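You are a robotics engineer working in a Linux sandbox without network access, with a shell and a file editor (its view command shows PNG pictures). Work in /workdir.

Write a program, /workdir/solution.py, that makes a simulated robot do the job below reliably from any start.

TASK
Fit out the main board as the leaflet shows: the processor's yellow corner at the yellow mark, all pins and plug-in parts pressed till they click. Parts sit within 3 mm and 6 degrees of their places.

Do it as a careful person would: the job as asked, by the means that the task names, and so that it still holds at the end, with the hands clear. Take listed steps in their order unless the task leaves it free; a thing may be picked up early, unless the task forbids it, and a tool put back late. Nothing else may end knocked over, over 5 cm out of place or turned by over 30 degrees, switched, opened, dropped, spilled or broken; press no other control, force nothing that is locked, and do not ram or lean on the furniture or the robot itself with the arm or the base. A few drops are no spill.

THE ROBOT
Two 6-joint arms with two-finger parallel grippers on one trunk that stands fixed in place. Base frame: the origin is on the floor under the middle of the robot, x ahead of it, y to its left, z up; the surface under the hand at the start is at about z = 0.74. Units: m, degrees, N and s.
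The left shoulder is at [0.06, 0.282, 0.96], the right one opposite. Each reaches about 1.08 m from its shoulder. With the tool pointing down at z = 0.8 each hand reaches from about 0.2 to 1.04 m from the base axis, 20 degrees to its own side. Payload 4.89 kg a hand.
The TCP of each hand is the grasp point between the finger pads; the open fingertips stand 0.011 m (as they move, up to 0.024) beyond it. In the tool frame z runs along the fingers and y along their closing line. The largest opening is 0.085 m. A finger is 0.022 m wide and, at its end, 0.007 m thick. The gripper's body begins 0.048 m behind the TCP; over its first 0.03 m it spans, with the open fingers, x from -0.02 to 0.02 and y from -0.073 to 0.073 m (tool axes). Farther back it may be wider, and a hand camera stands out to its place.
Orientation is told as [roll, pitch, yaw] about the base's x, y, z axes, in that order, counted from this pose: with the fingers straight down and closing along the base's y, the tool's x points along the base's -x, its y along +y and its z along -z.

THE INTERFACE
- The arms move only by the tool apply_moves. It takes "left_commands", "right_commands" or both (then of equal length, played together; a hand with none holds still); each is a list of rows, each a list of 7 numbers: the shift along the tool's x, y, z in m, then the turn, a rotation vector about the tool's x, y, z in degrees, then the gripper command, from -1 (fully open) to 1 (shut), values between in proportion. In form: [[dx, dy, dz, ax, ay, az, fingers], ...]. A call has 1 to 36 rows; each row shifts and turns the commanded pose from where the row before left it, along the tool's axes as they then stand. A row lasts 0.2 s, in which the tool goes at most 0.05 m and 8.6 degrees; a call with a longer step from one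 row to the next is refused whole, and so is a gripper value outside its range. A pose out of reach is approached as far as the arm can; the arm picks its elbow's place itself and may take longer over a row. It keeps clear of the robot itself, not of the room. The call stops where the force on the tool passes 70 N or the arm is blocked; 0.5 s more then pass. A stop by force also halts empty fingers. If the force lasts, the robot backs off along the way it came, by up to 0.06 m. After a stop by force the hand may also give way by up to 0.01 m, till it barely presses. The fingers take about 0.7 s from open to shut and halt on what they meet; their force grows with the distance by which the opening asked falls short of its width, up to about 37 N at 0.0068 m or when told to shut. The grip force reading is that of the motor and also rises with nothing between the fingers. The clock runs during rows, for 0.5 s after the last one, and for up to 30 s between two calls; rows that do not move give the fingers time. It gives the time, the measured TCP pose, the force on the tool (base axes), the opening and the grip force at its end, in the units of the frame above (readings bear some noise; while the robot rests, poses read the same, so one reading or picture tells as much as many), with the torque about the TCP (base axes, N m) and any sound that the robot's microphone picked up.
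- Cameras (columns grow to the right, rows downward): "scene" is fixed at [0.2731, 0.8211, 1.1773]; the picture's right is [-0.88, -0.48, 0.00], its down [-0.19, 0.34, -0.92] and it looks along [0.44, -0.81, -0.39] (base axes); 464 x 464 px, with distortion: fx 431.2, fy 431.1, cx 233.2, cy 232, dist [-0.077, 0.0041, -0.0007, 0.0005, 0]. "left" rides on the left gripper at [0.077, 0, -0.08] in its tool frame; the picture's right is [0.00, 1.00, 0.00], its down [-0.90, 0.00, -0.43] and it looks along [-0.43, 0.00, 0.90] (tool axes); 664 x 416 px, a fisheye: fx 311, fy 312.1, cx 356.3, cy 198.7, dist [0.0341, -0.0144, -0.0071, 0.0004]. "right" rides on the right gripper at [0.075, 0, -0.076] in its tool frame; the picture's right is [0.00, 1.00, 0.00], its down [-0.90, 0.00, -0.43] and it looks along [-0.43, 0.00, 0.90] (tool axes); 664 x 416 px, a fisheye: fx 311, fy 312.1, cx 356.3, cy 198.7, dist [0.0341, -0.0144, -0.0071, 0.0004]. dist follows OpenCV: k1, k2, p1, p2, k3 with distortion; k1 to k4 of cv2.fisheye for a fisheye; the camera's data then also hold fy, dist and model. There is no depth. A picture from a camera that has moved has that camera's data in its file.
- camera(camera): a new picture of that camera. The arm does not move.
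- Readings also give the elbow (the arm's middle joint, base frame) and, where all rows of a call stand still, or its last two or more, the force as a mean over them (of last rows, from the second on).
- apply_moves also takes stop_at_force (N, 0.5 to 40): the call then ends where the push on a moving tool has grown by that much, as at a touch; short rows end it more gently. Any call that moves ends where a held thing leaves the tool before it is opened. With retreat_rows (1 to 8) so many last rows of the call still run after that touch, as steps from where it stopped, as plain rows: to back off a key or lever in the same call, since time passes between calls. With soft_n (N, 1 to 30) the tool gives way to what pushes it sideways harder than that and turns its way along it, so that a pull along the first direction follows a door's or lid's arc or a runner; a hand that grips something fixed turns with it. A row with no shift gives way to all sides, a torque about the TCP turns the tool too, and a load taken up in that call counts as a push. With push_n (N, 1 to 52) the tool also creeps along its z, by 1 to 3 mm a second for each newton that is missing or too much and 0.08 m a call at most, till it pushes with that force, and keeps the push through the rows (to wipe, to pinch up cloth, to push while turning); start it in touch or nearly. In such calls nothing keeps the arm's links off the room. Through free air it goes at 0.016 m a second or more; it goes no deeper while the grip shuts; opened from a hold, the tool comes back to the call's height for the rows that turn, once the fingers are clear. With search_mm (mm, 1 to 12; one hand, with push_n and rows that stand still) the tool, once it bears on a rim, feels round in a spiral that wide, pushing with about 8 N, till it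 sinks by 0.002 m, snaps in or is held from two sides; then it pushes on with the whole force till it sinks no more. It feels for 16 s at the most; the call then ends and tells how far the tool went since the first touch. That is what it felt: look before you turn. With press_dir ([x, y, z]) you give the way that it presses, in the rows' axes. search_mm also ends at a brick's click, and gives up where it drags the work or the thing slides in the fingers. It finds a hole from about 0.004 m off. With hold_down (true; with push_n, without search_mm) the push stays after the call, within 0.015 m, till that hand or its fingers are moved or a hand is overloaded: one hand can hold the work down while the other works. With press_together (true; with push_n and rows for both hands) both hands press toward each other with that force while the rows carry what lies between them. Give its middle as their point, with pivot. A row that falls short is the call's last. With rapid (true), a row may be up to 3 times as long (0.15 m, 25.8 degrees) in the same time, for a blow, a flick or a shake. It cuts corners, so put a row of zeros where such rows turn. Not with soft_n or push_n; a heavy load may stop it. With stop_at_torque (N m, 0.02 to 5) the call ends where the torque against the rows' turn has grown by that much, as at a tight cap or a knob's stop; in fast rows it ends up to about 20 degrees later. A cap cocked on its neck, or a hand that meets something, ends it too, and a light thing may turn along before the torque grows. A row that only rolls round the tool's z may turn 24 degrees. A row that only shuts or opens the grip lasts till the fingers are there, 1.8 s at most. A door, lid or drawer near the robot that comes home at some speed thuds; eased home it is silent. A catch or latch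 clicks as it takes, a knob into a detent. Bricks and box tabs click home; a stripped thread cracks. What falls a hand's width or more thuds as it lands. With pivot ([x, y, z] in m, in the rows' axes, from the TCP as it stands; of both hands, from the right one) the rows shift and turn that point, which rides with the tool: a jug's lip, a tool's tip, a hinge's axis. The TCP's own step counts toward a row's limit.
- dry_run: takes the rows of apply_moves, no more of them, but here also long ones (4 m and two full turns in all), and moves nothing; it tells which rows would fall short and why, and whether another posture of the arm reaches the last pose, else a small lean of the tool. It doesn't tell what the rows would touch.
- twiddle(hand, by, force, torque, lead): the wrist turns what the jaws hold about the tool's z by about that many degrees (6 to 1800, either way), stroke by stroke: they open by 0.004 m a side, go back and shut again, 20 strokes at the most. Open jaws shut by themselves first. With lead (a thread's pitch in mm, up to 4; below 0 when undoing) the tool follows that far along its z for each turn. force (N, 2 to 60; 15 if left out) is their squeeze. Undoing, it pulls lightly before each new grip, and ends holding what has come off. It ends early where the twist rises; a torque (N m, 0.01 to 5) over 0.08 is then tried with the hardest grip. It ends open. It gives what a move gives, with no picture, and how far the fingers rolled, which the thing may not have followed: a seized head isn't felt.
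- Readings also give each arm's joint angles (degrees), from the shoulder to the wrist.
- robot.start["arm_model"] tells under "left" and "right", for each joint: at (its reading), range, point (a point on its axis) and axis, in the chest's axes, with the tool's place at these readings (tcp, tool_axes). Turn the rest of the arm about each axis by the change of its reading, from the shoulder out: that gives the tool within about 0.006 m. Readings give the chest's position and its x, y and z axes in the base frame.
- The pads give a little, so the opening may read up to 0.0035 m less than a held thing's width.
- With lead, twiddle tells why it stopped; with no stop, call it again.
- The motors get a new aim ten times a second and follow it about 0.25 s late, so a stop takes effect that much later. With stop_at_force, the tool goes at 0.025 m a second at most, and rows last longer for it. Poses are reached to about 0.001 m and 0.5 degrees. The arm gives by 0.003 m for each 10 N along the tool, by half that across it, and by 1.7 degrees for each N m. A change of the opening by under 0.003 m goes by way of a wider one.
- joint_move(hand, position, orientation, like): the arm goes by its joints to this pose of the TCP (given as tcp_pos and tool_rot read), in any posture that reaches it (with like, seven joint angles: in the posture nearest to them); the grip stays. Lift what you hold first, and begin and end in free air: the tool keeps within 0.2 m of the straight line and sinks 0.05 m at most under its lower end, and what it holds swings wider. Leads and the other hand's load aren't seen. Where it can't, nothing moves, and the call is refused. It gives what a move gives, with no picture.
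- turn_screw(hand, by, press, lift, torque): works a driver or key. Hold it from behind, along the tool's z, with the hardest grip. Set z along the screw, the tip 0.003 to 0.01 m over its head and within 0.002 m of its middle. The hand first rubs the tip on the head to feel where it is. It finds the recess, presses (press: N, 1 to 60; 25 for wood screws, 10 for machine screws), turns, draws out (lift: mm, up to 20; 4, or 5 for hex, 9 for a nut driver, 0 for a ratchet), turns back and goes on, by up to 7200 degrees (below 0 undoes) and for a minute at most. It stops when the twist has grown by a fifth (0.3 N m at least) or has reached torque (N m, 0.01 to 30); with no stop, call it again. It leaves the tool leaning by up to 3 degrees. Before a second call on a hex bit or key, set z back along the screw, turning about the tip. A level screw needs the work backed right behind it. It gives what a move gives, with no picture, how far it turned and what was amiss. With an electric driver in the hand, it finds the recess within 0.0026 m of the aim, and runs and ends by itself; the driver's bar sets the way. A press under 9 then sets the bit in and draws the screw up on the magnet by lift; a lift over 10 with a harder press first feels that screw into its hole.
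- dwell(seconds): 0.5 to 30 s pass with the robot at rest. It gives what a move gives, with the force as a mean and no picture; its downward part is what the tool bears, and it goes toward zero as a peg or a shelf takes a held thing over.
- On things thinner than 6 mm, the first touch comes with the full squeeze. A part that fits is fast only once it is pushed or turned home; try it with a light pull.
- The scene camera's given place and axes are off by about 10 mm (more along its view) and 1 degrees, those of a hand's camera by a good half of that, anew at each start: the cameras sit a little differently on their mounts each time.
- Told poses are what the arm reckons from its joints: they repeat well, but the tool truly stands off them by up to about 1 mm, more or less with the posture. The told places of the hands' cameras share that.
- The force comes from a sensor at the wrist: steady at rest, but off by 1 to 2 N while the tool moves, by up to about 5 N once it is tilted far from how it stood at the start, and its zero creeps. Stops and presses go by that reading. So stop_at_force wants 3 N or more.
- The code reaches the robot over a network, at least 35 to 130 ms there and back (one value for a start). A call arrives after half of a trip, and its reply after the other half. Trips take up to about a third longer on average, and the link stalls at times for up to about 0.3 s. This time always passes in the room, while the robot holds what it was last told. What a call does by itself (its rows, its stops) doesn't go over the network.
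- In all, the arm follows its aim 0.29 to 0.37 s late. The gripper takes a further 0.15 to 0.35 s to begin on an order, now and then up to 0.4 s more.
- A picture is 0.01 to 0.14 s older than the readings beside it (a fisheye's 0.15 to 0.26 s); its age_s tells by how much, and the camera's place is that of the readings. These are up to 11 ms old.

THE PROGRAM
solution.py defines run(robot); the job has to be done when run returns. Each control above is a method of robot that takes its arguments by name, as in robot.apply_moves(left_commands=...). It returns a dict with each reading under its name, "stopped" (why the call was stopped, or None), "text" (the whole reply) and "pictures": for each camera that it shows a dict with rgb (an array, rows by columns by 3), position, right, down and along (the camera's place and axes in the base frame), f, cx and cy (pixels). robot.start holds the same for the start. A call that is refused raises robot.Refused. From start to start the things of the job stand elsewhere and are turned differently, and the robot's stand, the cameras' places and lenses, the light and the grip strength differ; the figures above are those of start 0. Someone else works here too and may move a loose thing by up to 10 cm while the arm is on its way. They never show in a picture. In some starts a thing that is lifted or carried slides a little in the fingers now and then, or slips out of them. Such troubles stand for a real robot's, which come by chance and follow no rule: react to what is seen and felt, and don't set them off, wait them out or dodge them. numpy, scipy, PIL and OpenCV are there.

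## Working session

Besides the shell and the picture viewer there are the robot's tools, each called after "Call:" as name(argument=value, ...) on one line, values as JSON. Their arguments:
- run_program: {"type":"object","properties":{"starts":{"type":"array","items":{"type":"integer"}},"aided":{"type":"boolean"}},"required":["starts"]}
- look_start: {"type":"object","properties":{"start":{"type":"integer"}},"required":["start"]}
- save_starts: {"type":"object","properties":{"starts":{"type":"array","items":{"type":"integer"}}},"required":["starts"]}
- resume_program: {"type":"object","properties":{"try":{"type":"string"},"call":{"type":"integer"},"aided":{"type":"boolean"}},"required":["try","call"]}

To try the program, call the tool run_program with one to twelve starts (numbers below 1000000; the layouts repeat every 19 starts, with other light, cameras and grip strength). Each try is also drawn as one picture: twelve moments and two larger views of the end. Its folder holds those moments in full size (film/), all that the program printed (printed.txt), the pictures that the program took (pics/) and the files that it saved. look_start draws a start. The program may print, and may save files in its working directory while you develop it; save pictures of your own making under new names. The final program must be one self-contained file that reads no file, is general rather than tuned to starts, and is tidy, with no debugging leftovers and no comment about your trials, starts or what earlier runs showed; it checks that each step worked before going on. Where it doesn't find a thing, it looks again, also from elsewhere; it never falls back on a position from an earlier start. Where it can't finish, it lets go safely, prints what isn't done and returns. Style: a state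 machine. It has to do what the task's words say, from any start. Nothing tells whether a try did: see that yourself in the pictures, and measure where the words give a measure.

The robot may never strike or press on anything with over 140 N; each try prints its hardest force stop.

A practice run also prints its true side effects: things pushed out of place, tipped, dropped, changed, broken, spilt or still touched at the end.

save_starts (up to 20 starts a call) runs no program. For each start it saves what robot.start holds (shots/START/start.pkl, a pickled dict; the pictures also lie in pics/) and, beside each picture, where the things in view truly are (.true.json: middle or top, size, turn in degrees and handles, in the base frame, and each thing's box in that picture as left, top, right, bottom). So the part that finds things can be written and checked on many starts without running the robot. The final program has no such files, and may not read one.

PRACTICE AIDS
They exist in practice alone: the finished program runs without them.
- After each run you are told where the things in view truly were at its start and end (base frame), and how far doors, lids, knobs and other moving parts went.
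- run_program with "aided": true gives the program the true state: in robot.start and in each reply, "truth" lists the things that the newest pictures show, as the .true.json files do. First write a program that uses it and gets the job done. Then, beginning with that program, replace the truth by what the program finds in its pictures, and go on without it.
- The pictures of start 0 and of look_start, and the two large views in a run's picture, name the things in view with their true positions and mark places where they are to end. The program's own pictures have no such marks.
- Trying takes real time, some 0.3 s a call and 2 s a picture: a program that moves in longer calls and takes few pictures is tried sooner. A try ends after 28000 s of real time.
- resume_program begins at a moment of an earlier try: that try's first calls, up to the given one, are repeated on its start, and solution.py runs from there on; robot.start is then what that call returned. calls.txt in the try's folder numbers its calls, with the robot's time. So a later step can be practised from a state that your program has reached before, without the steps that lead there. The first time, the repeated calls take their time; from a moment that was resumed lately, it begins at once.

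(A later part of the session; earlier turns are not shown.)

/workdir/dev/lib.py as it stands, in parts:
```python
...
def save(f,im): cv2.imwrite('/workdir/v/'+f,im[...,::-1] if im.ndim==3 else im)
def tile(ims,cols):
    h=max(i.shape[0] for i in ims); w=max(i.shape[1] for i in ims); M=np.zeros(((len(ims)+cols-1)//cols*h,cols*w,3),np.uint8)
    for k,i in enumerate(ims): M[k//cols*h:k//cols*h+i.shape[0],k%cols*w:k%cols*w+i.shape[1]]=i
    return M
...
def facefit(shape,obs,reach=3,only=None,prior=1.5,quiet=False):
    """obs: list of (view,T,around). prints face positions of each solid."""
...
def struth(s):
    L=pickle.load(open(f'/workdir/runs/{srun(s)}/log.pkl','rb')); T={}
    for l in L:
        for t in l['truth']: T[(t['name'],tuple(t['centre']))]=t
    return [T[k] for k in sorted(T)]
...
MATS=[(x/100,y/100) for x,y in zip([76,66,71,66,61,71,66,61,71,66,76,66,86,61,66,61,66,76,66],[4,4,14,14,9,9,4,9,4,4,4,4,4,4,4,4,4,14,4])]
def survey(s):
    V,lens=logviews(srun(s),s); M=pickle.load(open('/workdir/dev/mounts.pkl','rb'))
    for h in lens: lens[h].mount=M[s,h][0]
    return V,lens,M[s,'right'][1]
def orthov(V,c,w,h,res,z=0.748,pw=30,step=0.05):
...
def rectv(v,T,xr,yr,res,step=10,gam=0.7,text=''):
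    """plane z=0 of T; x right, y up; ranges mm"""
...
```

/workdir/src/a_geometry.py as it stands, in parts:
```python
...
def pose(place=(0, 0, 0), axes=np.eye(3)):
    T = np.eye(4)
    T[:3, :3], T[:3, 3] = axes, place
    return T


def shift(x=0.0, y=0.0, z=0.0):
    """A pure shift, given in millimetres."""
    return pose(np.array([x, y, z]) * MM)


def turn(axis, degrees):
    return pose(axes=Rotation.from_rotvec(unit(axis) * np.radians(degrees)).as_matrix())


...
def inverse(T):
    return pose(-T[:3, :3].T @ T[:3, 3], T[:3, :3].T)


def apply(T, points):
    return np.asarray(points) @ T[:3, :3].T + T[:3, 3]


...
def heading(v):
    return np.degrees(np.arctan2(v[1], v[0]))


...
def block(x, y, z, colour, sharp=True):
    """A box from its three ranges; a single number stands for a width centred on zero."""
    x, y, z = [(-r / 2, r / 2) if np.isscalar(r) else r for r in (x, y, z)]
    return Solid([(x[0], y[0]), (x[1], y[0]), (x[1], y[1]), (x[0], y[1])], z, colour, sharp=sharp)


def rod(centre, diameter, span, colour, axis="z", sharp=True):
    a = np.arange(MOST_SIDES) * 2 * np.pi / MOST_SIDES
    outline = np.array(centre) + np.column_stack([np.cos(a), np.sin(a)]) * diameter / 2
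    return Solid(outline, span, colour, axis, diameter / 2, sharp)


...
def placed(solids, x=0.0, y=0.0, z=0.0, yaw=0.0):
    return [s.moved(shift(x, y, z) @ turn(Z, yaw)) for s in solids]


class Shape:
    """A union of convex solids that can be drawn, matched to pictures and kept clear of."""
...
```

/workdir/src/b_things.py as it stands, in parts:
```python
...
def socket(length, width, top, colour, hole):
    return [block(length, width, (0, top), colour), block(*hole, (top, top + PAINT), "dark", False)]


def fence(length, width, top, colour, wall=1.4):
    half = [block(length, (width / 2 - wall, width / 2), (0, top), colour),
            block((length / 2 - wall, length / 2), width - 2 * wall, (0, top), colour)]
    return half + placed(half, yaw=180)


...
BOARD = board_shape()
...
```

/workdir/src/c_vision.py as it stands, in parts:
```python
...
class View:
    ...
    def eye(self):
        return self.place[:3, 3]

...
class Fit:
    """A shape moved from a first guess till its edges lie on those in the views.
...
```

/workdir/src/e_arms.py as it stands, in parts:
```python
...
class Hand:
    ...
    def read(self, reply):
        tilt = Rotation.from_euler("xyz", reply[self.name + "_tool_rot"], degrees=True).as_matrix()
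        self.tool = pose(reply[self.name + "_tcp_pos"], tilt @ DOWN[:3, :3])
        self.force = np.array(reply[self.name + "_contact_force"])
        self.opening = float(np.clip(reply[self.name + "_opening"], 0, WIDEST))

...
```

View /workdir/v/o.png

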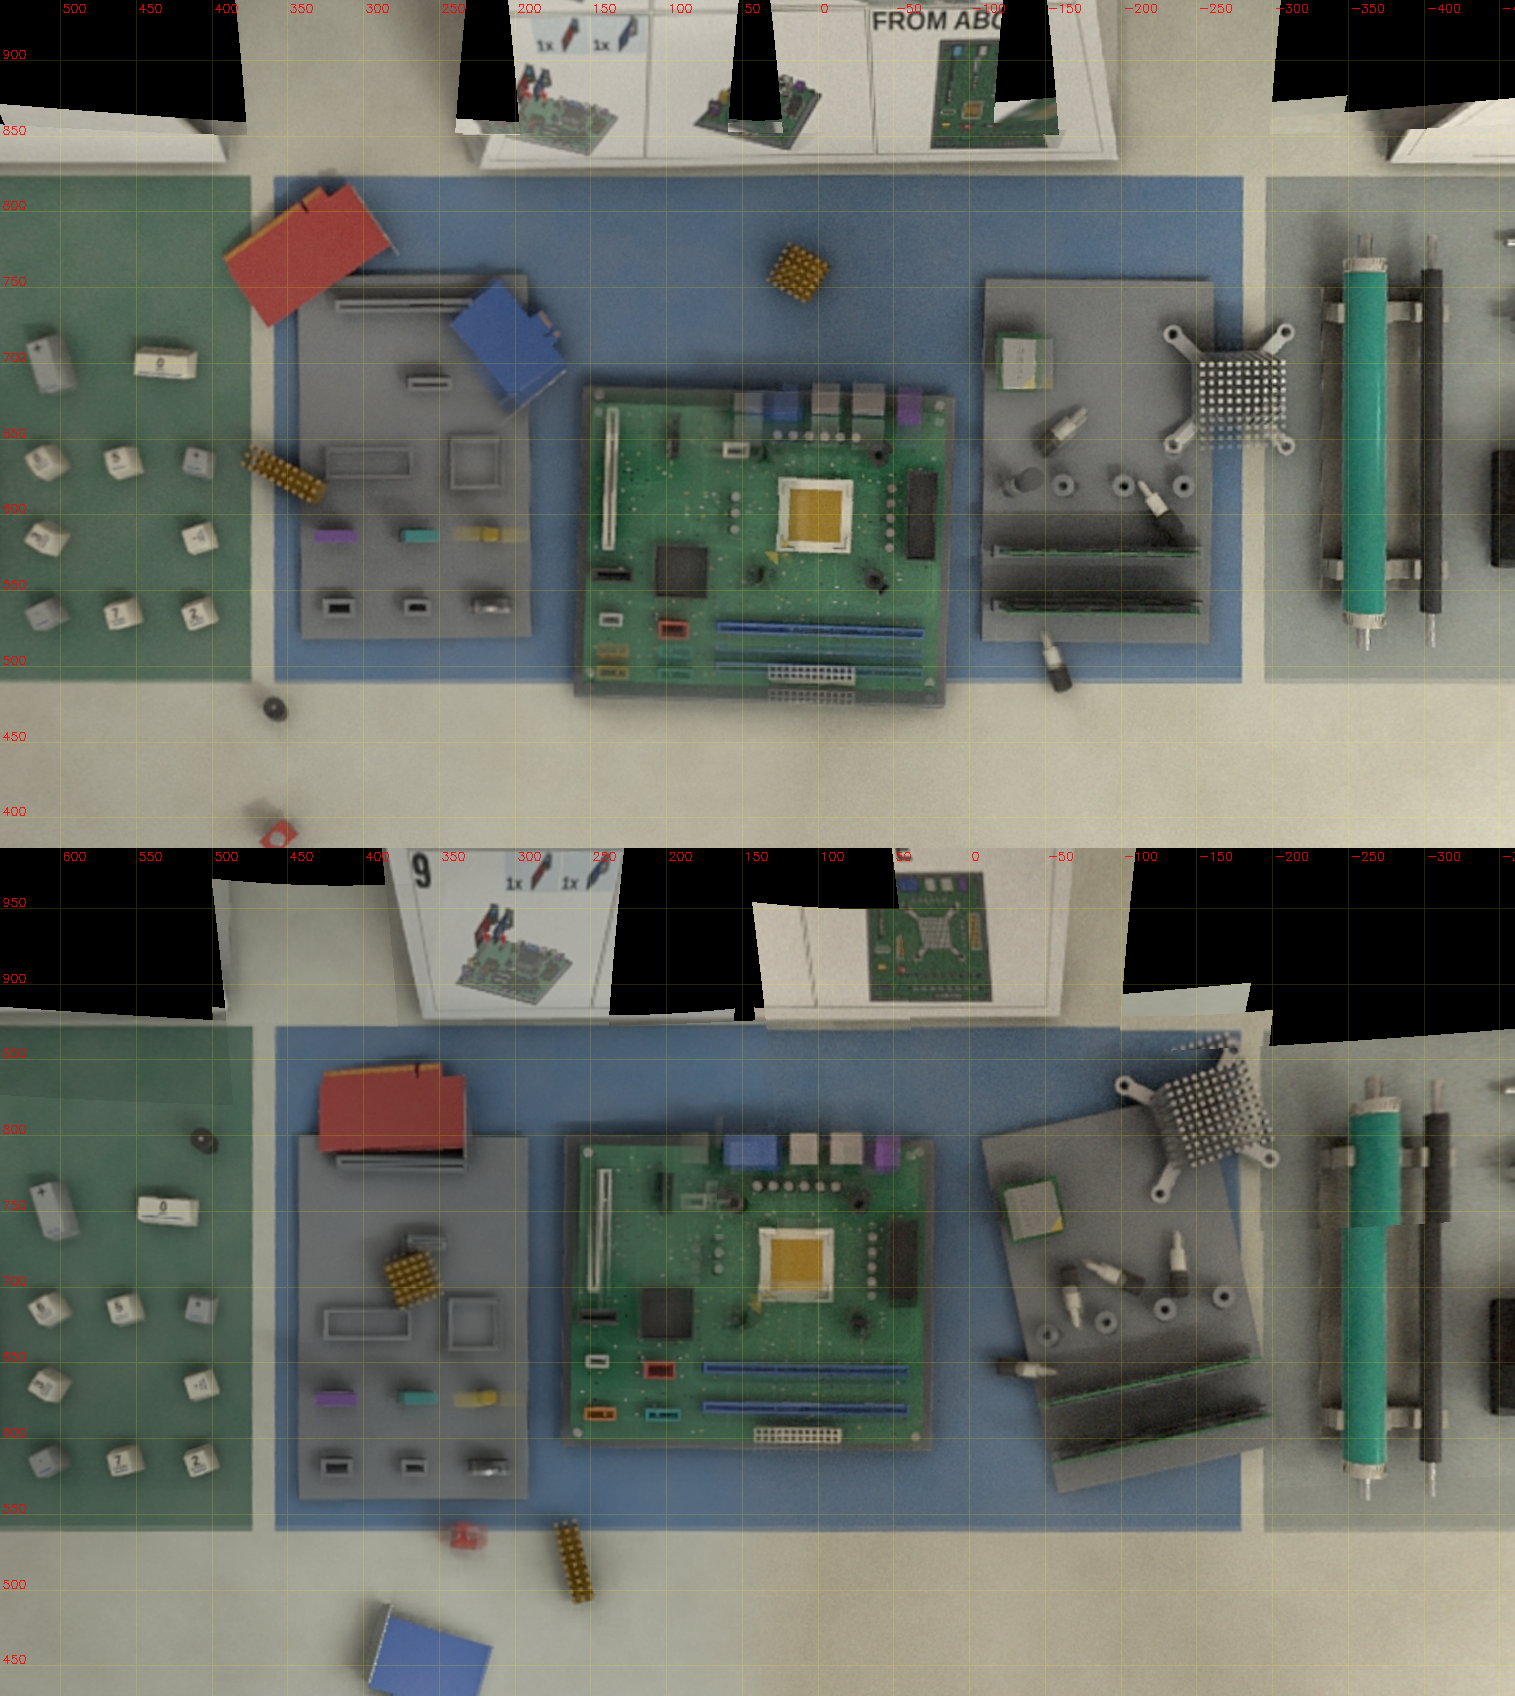

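```bash
cd /workdir && cat > /tmp/a.py <<'E'
exec(open('/workdir/dev/lib.py').read())
V,lens,B=survey(1)
ims=[]
# tray frames: x right (robot's -y), y up (robot's +x)
for c in ((0.638,0.266),(0.636,-0.183)):
    T=pose((*c,0.745))@turn(Z,-90)
    vs=sorted(V[:12],key=lambda v:np.linalg.norm(v.eye[:2]+(0.0,0)-c))[:2]
    for v in vs:
        print(v.eye-(*c,0.745)); ims.append(rectv(v,T,(-90,90),(-135,135),0.4,step=20))
save('o.png',tile(ims,4))
E
python3 /tmp/a.py
```

```text
[-0.05  0.04  0.26]
[0.12 0.04 0.26]
[-0.05 -0.05  0.27]
[ 0.12 -0.05  0.27]
```

View /workdir/v/o.png

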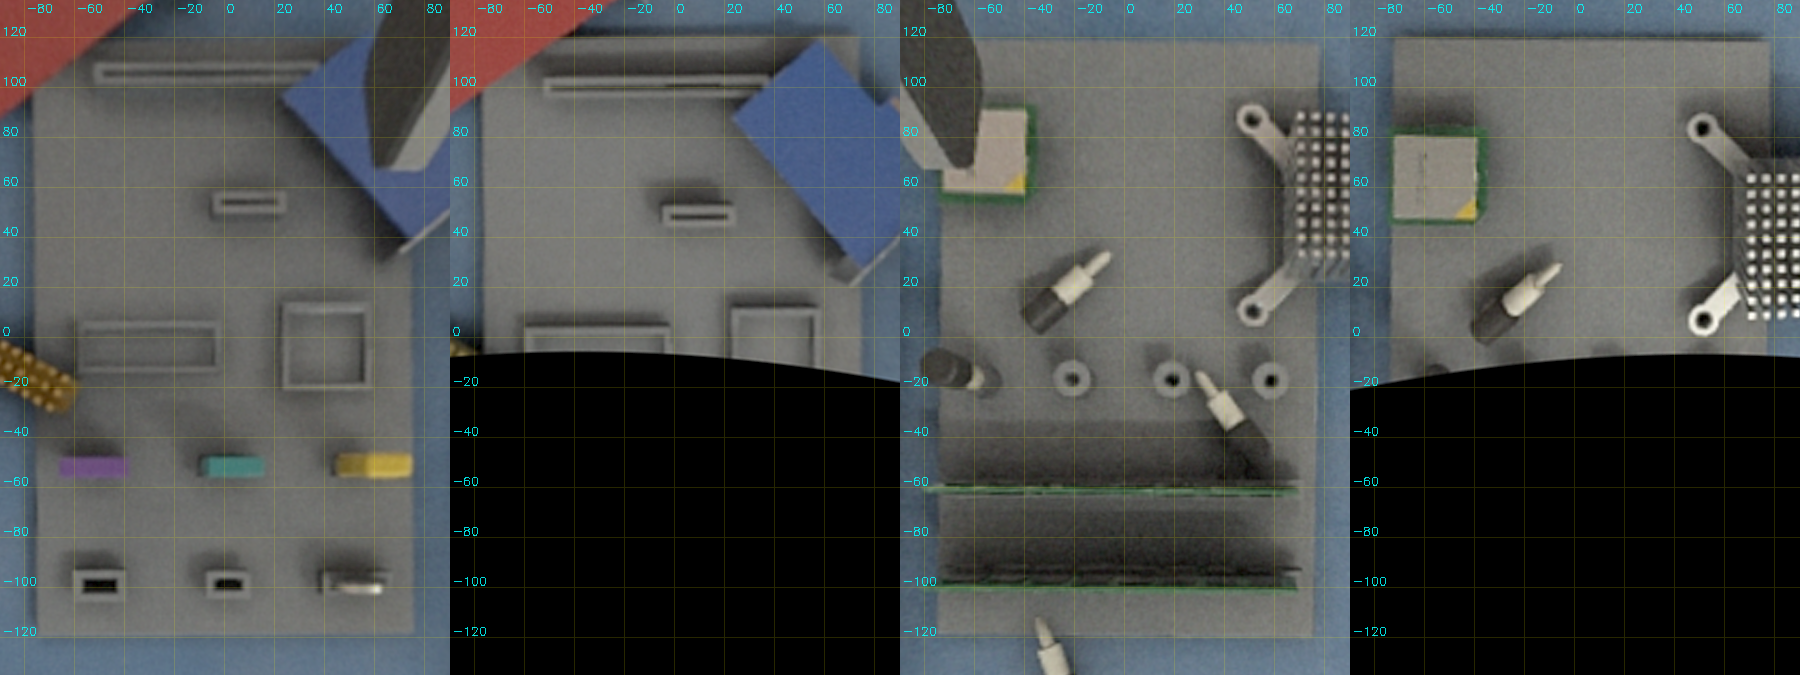

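```bash
cd /workdir && cat > /tmp/a.py <<'E'
exec(open('/workdir/dev/lib.py').read())
def tr1():
    s=[block(150,240,(-5,0),"grey")]
    s+=placed(socket(18.2,10.5,8.2,"grey",(13,6)),-50,-95)+placed(socket(15.2,9.1,8.2,"grey",(10,4.5)),0,-95)+placed(socket(24.8,8,10.3,"grey",(20,3)),50,-95)
    s+=placed(socket(19.3,7.5,7.1,"grey",(14,2.5)),-50,-50)+placed(socket(21.2,7.5,7.1,"grey",(15,2.5)),0,-50)+placed(socket(13.8,7.5,7.6,"grey",(9,3)),50,-50)
    s+=placed(fence(55,18.8,4.6,"grey"),-30,-5)+placed(fence(33,33,4.6,"grey"),40,-5)
    s+=placed(socket(26,6.3,8.8,"grey",(21,2)),10,50)+placed(socket(85.2,6.7,9.3,"grey",(81,2)),-7,100)
    return Shape(s,3.0)
def tr2():
    s=[block(150,240,(-5,0),"grey")]
    for y in (-95,-60): s+=placed(socket(138.4,6.6,6,"grey",(133,2)),0,y)
    for x in (-60,-20,20,60): s+=[rod((x,-17),12.2,(0,9.5),"grey"),rod((x,-17),4.8,(9.5,9.55),"dark")]
    s+=placed([block(24,24,(0,12),"grey")],-50,67)
    return Shape(s,3.0)
T1,T2=tr1(),tr2()
o1=[];o2=[]
for s in range(19):
    V,lens,B=survey(s); tr=struth(s)
    g=lambda n:[t for t in tr if t['name']==n]
    a=g('security module'); m=g('memory card'); p=g('processor')
    if a and a[0]['tilt']==0:
        P=pose((*a[0]['centre'][:2],0.745))@turn(Z,a[0]['yaw'])@shift(0,50)
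        vs=sorted(V[:12],key=lambda v:np.linalg.norm(v.eye[:2]-P[:2,3]))[:4]
        f=Fit(T1,P,vs,(3,3,.1,.1,.1,2),around=[(BOARD,B)]); o1+=[(v,f.pose,[]) for v in vs]
        print(s,'L %.2f'%f.score,f.pose[:2,3]-MATS[s],'%.0f'%heading(f.pose[:3,0]),[np.round(apply(inverse(f.pose),t['centre'])[:2]*1e3,1) for n in('disk module','security module','boot stick') for t in g(n)],end=' ')
    if p:
        P=pose((*p[0]['centre'][:2],0.745))@turn(Z,m[0]['yaw'])@shift(50,-67)
        vs=sorted(V[:12],key=lambda v:np.linalg.norm(v.eye[:2]-P[:2,3]))[:4]
        f=Fit(T2,P,vs,(3,3,.1,.1,.1,2),around=[(BOARD,B)]); o2+=[(v,f.pose,[]) for v in vs]
        print('R %.2f'%f.score,f.pose[:2,3]-MATS[s],'%.0f'%heading(f.pose[:3,0]),[np.round(apply(inverse(f.pose),t['centre'])[:2]*1e3,1) for t in m+p],p[0]['yaw']-m[0]['yaw'])
facefit(T1,o1); facefit(T2,o2)
E
python3 /tmp/a.py
```

```text
0 L 0.45 [-0.03  0.23] -90 [array([-50.8, -51.7]), array([ -0.8, -51.6]), array([ 49.2, -51.5])] R 0.41 [-0.05 -0.22] -93 [array([  0.1, -92.8]), array([  0.2, -57.8]), array([-51.6,  68.6])] 90.0
1 L 0.39 [-0.02  0.23] -89 [array([-49.8, -52. ]), array([  0.2, -51.5]), array([ 50.2, -51.9])] R 0.44 [-0.02 -0.22] -91 [array([ -1.7, -95.5]), array([ -1.1, -60.5]), array([-53.4,  67. ])] 90.0
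2 L 0.38 [-0.03  0.23] -90 [array([-50.4, -51.1]), array([ -0.4, -51. ]), array([ 49.6, -50.9])] R 0.33 [-0.01 -0.25] -78 [array([ -0.5, -92.3]), array([ -0.2, -57.6]), array([-52.4,  69.4])] 90.0
3 L 0.38 [-0.08  0.25] -88 [array([-49.6, -51.6]), array([  0.4, -51.7]), array([ 50.5, -51.9])] R 0.39 [-0.05 -0.23] -92 [array([  0. , -94.4]), array([ -0. , -59.4]), array([-51.8,  68.1])] 90.0
4 L 0.46 [-0.03  0.23] -90 [array([-50.5, -50.8]), array([ -0.5, -50.8]), array([ 49.5, -50.8])] R 0.41 [-0.03 -0.23] -90 [array([ -0.3, -94.4]), array([ -0.3, -59.4]), array([-52.4,  67.5])] 90.0
5 L 0.40 [0.01 0.24] -88 [array([-50.2, -51. ]), array([ -0.2, -51. ]), array([ 49.8, -50.9])] R 0.42 [-0.02 -0.22] -90 [array([ -0.6, -95. ]), array([ -0.5, -60. ]), array([-53. ,  67.2])] 90.0
6 L 0.49 [-0.03  0.23] -90 [array([-49.1, -51. ]), array([  0.9, -51. ]), array([ 50.9, -51.1])] R 0.35 [-0.06 -0.22] -91 [array([ -0.5, -94.3]), array([ -0.3, -59.3]), array([-52. ,  67.7])] 90.0
7 L 0.40 [-0.04  0.24] -83 [array([-49.8, -52.2]), array([ -0.3, -51.6]), array([ 50. , -52.1])] R 0.35 [-0.05 -0.24] -79 [array([ -0.5, -94.1]), array([ -0.6, -59.4]), array([-53.3,  67.6])] 90.0
8 L 0.40 [-0.03  0.23] -90 [array([-50.9, -51.8]), array([ -0.9, -51.8]), array([ 49.1, -51.8])] R 0.38 [-0.03 -0.23] -90 [array([ -1.4, -93.9]), array([ -1.5, -58.9]), array([-53.8,  68. ])] 90.0
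9 L 0.40 [-0.04  0.24] -96 [array([-50.3, -51.8]), array([ -0.1, -51.6]), array([ 50.1, -51.4])] R 0.42 [ 0.02 -0.23] -89 [array([ -0.5, -95.5]), array([ -0.6, -60.5]), array([-52.6,  66.8])] 90.0
10 L 0.40 [-0.05  0.23] -92 [array([-49.3, -50.7]), array([  0.7, -49.8]), array([ 50.7, -49.8])] R 0.31 [-0.03 -0.23] -90 [array([ -0.7, -95. ]), array([ -0.6, -60. ]), array([-52.4,  67.1])] 90.0
11 L 0.33 [-0.04  0.25] -87 [array([-50.2, -51.6]), array([ -0.1, -51.1]), array([ 49.9, -51.6])] R 0.36 [ 0.01 -0.26] -90 [array([  0.8, -95.4]), array([ -0.3, -60.4]), array([-52.5,  66.6])] 90.0
12 L 0.45 [-0.03  0.23] -90 [array([-50. , -49.7]), array([  0. , -49.8]), array([ 50. , -49.9])] R 0.38 [-0.02 -0.2 ] -105 [array([ -0.3, -96.4]), array([ -0.3, -61.3]), array([-52.4,  65.7])] 90.0
13 L 0.41 [-0.05  0.21] -91 [array([-50.3, -50.6]), array([ -0.3, -50.9]), array([ 49.7, -51.1])] R 0.47 [-0.03 -0.23] -90 [array([ -0.1, -94. ]), array([ -0.1, -59. ]), array([-52.1,  68. ])] 90.0
14 L 0.45 [-0.03  0.23] -90 [array([-50.2, -51.8]), array([ -0.2, -51.8]), array([ 49.8, -51.8])] R 0.40 [-0.13 -0.25] -76 [array([  0.3, -94.2]), array([ -0., -59.]), array([-51.5,  67.5])] 90.0
15 L 0.44 [-0.03  0.23] -90 [array([-50.4, -52.1]), array([ -0.4, -52.1]), array([ 49.6, -52.1])] R 0.44 [-0.01 -0.23] -91 [array([ -0.9, -94.6]), array([ -0.4, -59.6]), array([-53. ,  66.7])] 90.0
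16 L 0.46 [-0.03  0.23] -90 [array([-50.3, -51.1]), array([ -0.3, -51.1]), array([ 49.7, -51. ])] R 0.44 [-0.03 -0.23] -90 [array([ -0.5, -94.4]), array([ -0.4, -59.4]), array([-52.4,  67.7])] 90.0
17 L 0.40 [-0.03  0.23] -90 [array([-50.2, -51.2]), array([ -0.2, -50.9]), array([ 49.8, -50.6])] R 0.36 [-0.03 -0.26] -89 [array([ -0.4, -94.5]), array([  0.1, -59.5]), array([-52.2,  67.2])] 90.0
18 L 0.39 [-0.03  0.23] -90 [array([-51. , -52.4]), array([ -1. , -52.3]), array([ 49. , -52.2])] R 0.36 [-0.05 -0.23] -89 [array([ -0.7, -95.1]), array([ -0.9, -60.1]), array([-53. ,  67.2])] 90.0
0 grey z[-2.9? -1.03] x[-75.47 75.60]c0.06 w151.07 y[-119.19 120.10]c0.46 w239.30 m0.44
1 grey z[(-0.5) 7.5?] x[-59.9? -40.0?]c-49.95 w19.88 y[-100.5? -91.6?]c-96.02 w8.89 m0.32
3 grey z[(-0.4) 7.4?] x[-8.5? 8.5?]c0.02 w16.96 y[-99.8? -92.1?]c-95.95 w7.61 m0.33
5 grey z[(-0.2) 9.4?] x[39.1? 61.0?]c50.03 w21.92 y[-97.8? -92.2?]c-94.99 w5.64 m0.27
7 grey z[(0.6) (7.1)] x[-60.5? -38.5?]c-49.47 w22.03 y[-55.1? -48.2?]c-51.67 w6.96 m0.21
9 grey z[(-0.8) (8.0)] x[-9.7? 11.1?]c0.69 w20.87 y[-55.6? -48.35]c-51.96 w7.24 m0.25
11 grey z[(1.7) (5.6)] x[43.9? 55.8?]c49.84 w11.90 y[-55.7? -47.59]c-51.67 w8.15 m0.27
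13 grey z[(2.9) (3.5)] x[(-57.4) (-2.1)]c-29.74 w55.23 y[3.2? 5.6?]c4.37 w2.36 m0.37
14 grey z[(2.1) (2.8)] x[-3.8? (-2.3)]c-3.03 w1.46 y[(-13.0) (2.8)]c-5.11 w15.77 m0.51
15 grey z[(2.4) (3.6)] x[(-57.6) (-2.2)]c-29.88 w55.36 y[-14.4? -12.1?]c-13.22 w2.32 m0.36
16 grey z[(3.0) (3.8)] x[(-57.6) -55.9?]c-56.79 w1.71 y[(-12.2) (3.4)]c-4.40 w15.60 m0.37
17 grey z[(1.8) 2.2?] x[23.1? 56.7?]c39.90 w33.51 y[10.6? 12.0?]c11.33 w1.37 m0.40
18 grey z[(2.3) (2.6)] x[55.5? 56.9?]c56.23 w1.38 y[(-20.1) (10.2)]c-4.97 w30.26 m0.58
19 grey z[(1.2) (3.5)] x[23.1? (56.7)]c39.88 w33.63 y[-21.6? -19.4?]c-20.52 w2.24 m0.30
20 grey z[(2.6) (3.1)] x[22.8? 24.7?]c23.77 w1.86 y[(-20.7) (10.6)]c-5.05 w31.23 m0.53
21 grey z[(-0.4) 9.5?] x[-4.9? 23.1?]c9.09 w27.99 y[46.72 51.90]c49.31 w5.18 m0.29
23 grey z[(0.4) 5.9?] x[-50.5? 37.1?]c-6.69 w87.68 y[96.20 104.08]c100.14 w7.88 m0.26
0 grey z[-1.7? -1.12] x[-75.61 75.55]c-0.03 w151.16 y[-119.28 119.99]c0.35 w239.27 m0.43
1 grey z[(-1.6) 10.7?] x[-70.1? 67.3?]c-1.37 w137.44 y[-98.02 -91.09]c-94.55 w6.94 m0.24
3 grey z[(-1.7) 6.7?] x[-69.8? 68.1?]c-0.85 w137.83 y[-63.03 -56.73]c-59.88 w6.31 m0.21
5 grey z[(0.2) 11.0?] c -59.6? -16.9? d 10.2? m0.24
6 dark z[(10.6) 10.8?] c -57.3? -17.4? d 4.3? m0.27
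7 grey z[(-0.4) 11.7?] c -19.19 -17.44 d 13.5? m0.39
8 dark z[11.1? 11.3?] c -18.95 -17.61 d 4.6? m0.52
9 grey z[(-0.3) 11.8?] c 18.8? -17.42 d 13.5? m0.37
10 dark z[11.0? 11.2?] c 19.0? -17.57 d 4.6? m0.52
11 grey z[(-0.1) 11.5?] c 59.6? -16.8? d 10.1? m0.21
12 dark z[10.7? 10.8?] c 57.4? -17.51 d 4.6? m0.46
13 grey z[(1.7) 14.5?] x[-59.7? -36.41]c-48.08 w23.33 y[52.9? 78.4?]c65.61 w25.50 m0.20
```

```bash
cd /workdir && cat > /tmp/a.py <<'E'
exec(open('/workdir/dev/lib.py').read())
acc=[]
for s in range(19):
    V,lens,B=survey(s); im=orthov(V[:12],np.array(MATS[s])+(0.02,0),1.5,0.6,0.001,z=0.741,step=0,pw=6).astype(np.float32)
    m=im.sum(2)>5; im*=150/np.median(im[m],axis=0); im[~m]=np.nan; acc.append(im.astype(np.float16))
A=np.array(acc); out=np.zeros(A.shape[1:],np.float32)
import warnings; warnings.simplefilter('ignore')
for r in range(0,600,50): out[r:r+50]=np.nanmedian(A[:,r:r+50].astype(np.float32),0)
im=np.clip(np.nan_to_num(out),0,255).astype(np.uint8); ov=im.copy()
for k in range(-15,16):
    x=750-k*50; y=320-k*50
    cv2.line(ov,(x,0),(x,600),(255,255,0),1); cv2.putText(im,'%d'%(k*50),(x+2,590),0,0.4,(255,0,0),1)
    cv2.line(ov,(0,y),(1500,y),(255,255,0),1); cv2.putText(im,'%d'%(k*50),(2,y-2),0,0.4,(255,0,0),1)
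save('o.png',cv2.addWeighted(im,0.85,ov,0.15,0))
ims=[cv2.imread(f'/workdir/shots/{s}/pics/000_scene.png')[...,::-1] for s in (1,2,4,12,9,14) if os.path.exists(f'/workdir/shots/{s}/pics/000_scene.png')]
print(len(ims)); save('m.png',tile(ims,3))
E
python3 /tmp/a.py; ls shots shots/1 shots/1/*
```

```text
6
shots/1/start.pkl

shots:
0
1
10
11
12
13
14
15
16
17
18
2
3
4
5
6
7
8
9

shots/1:
pics
start.pkl

shots/1/pics:
000_left.json
000_left.png
000_left.true.json
000_right.json
000_right.png
000_right.true.json
000_scene.json
000_scene.png
000_scene.true.json
```

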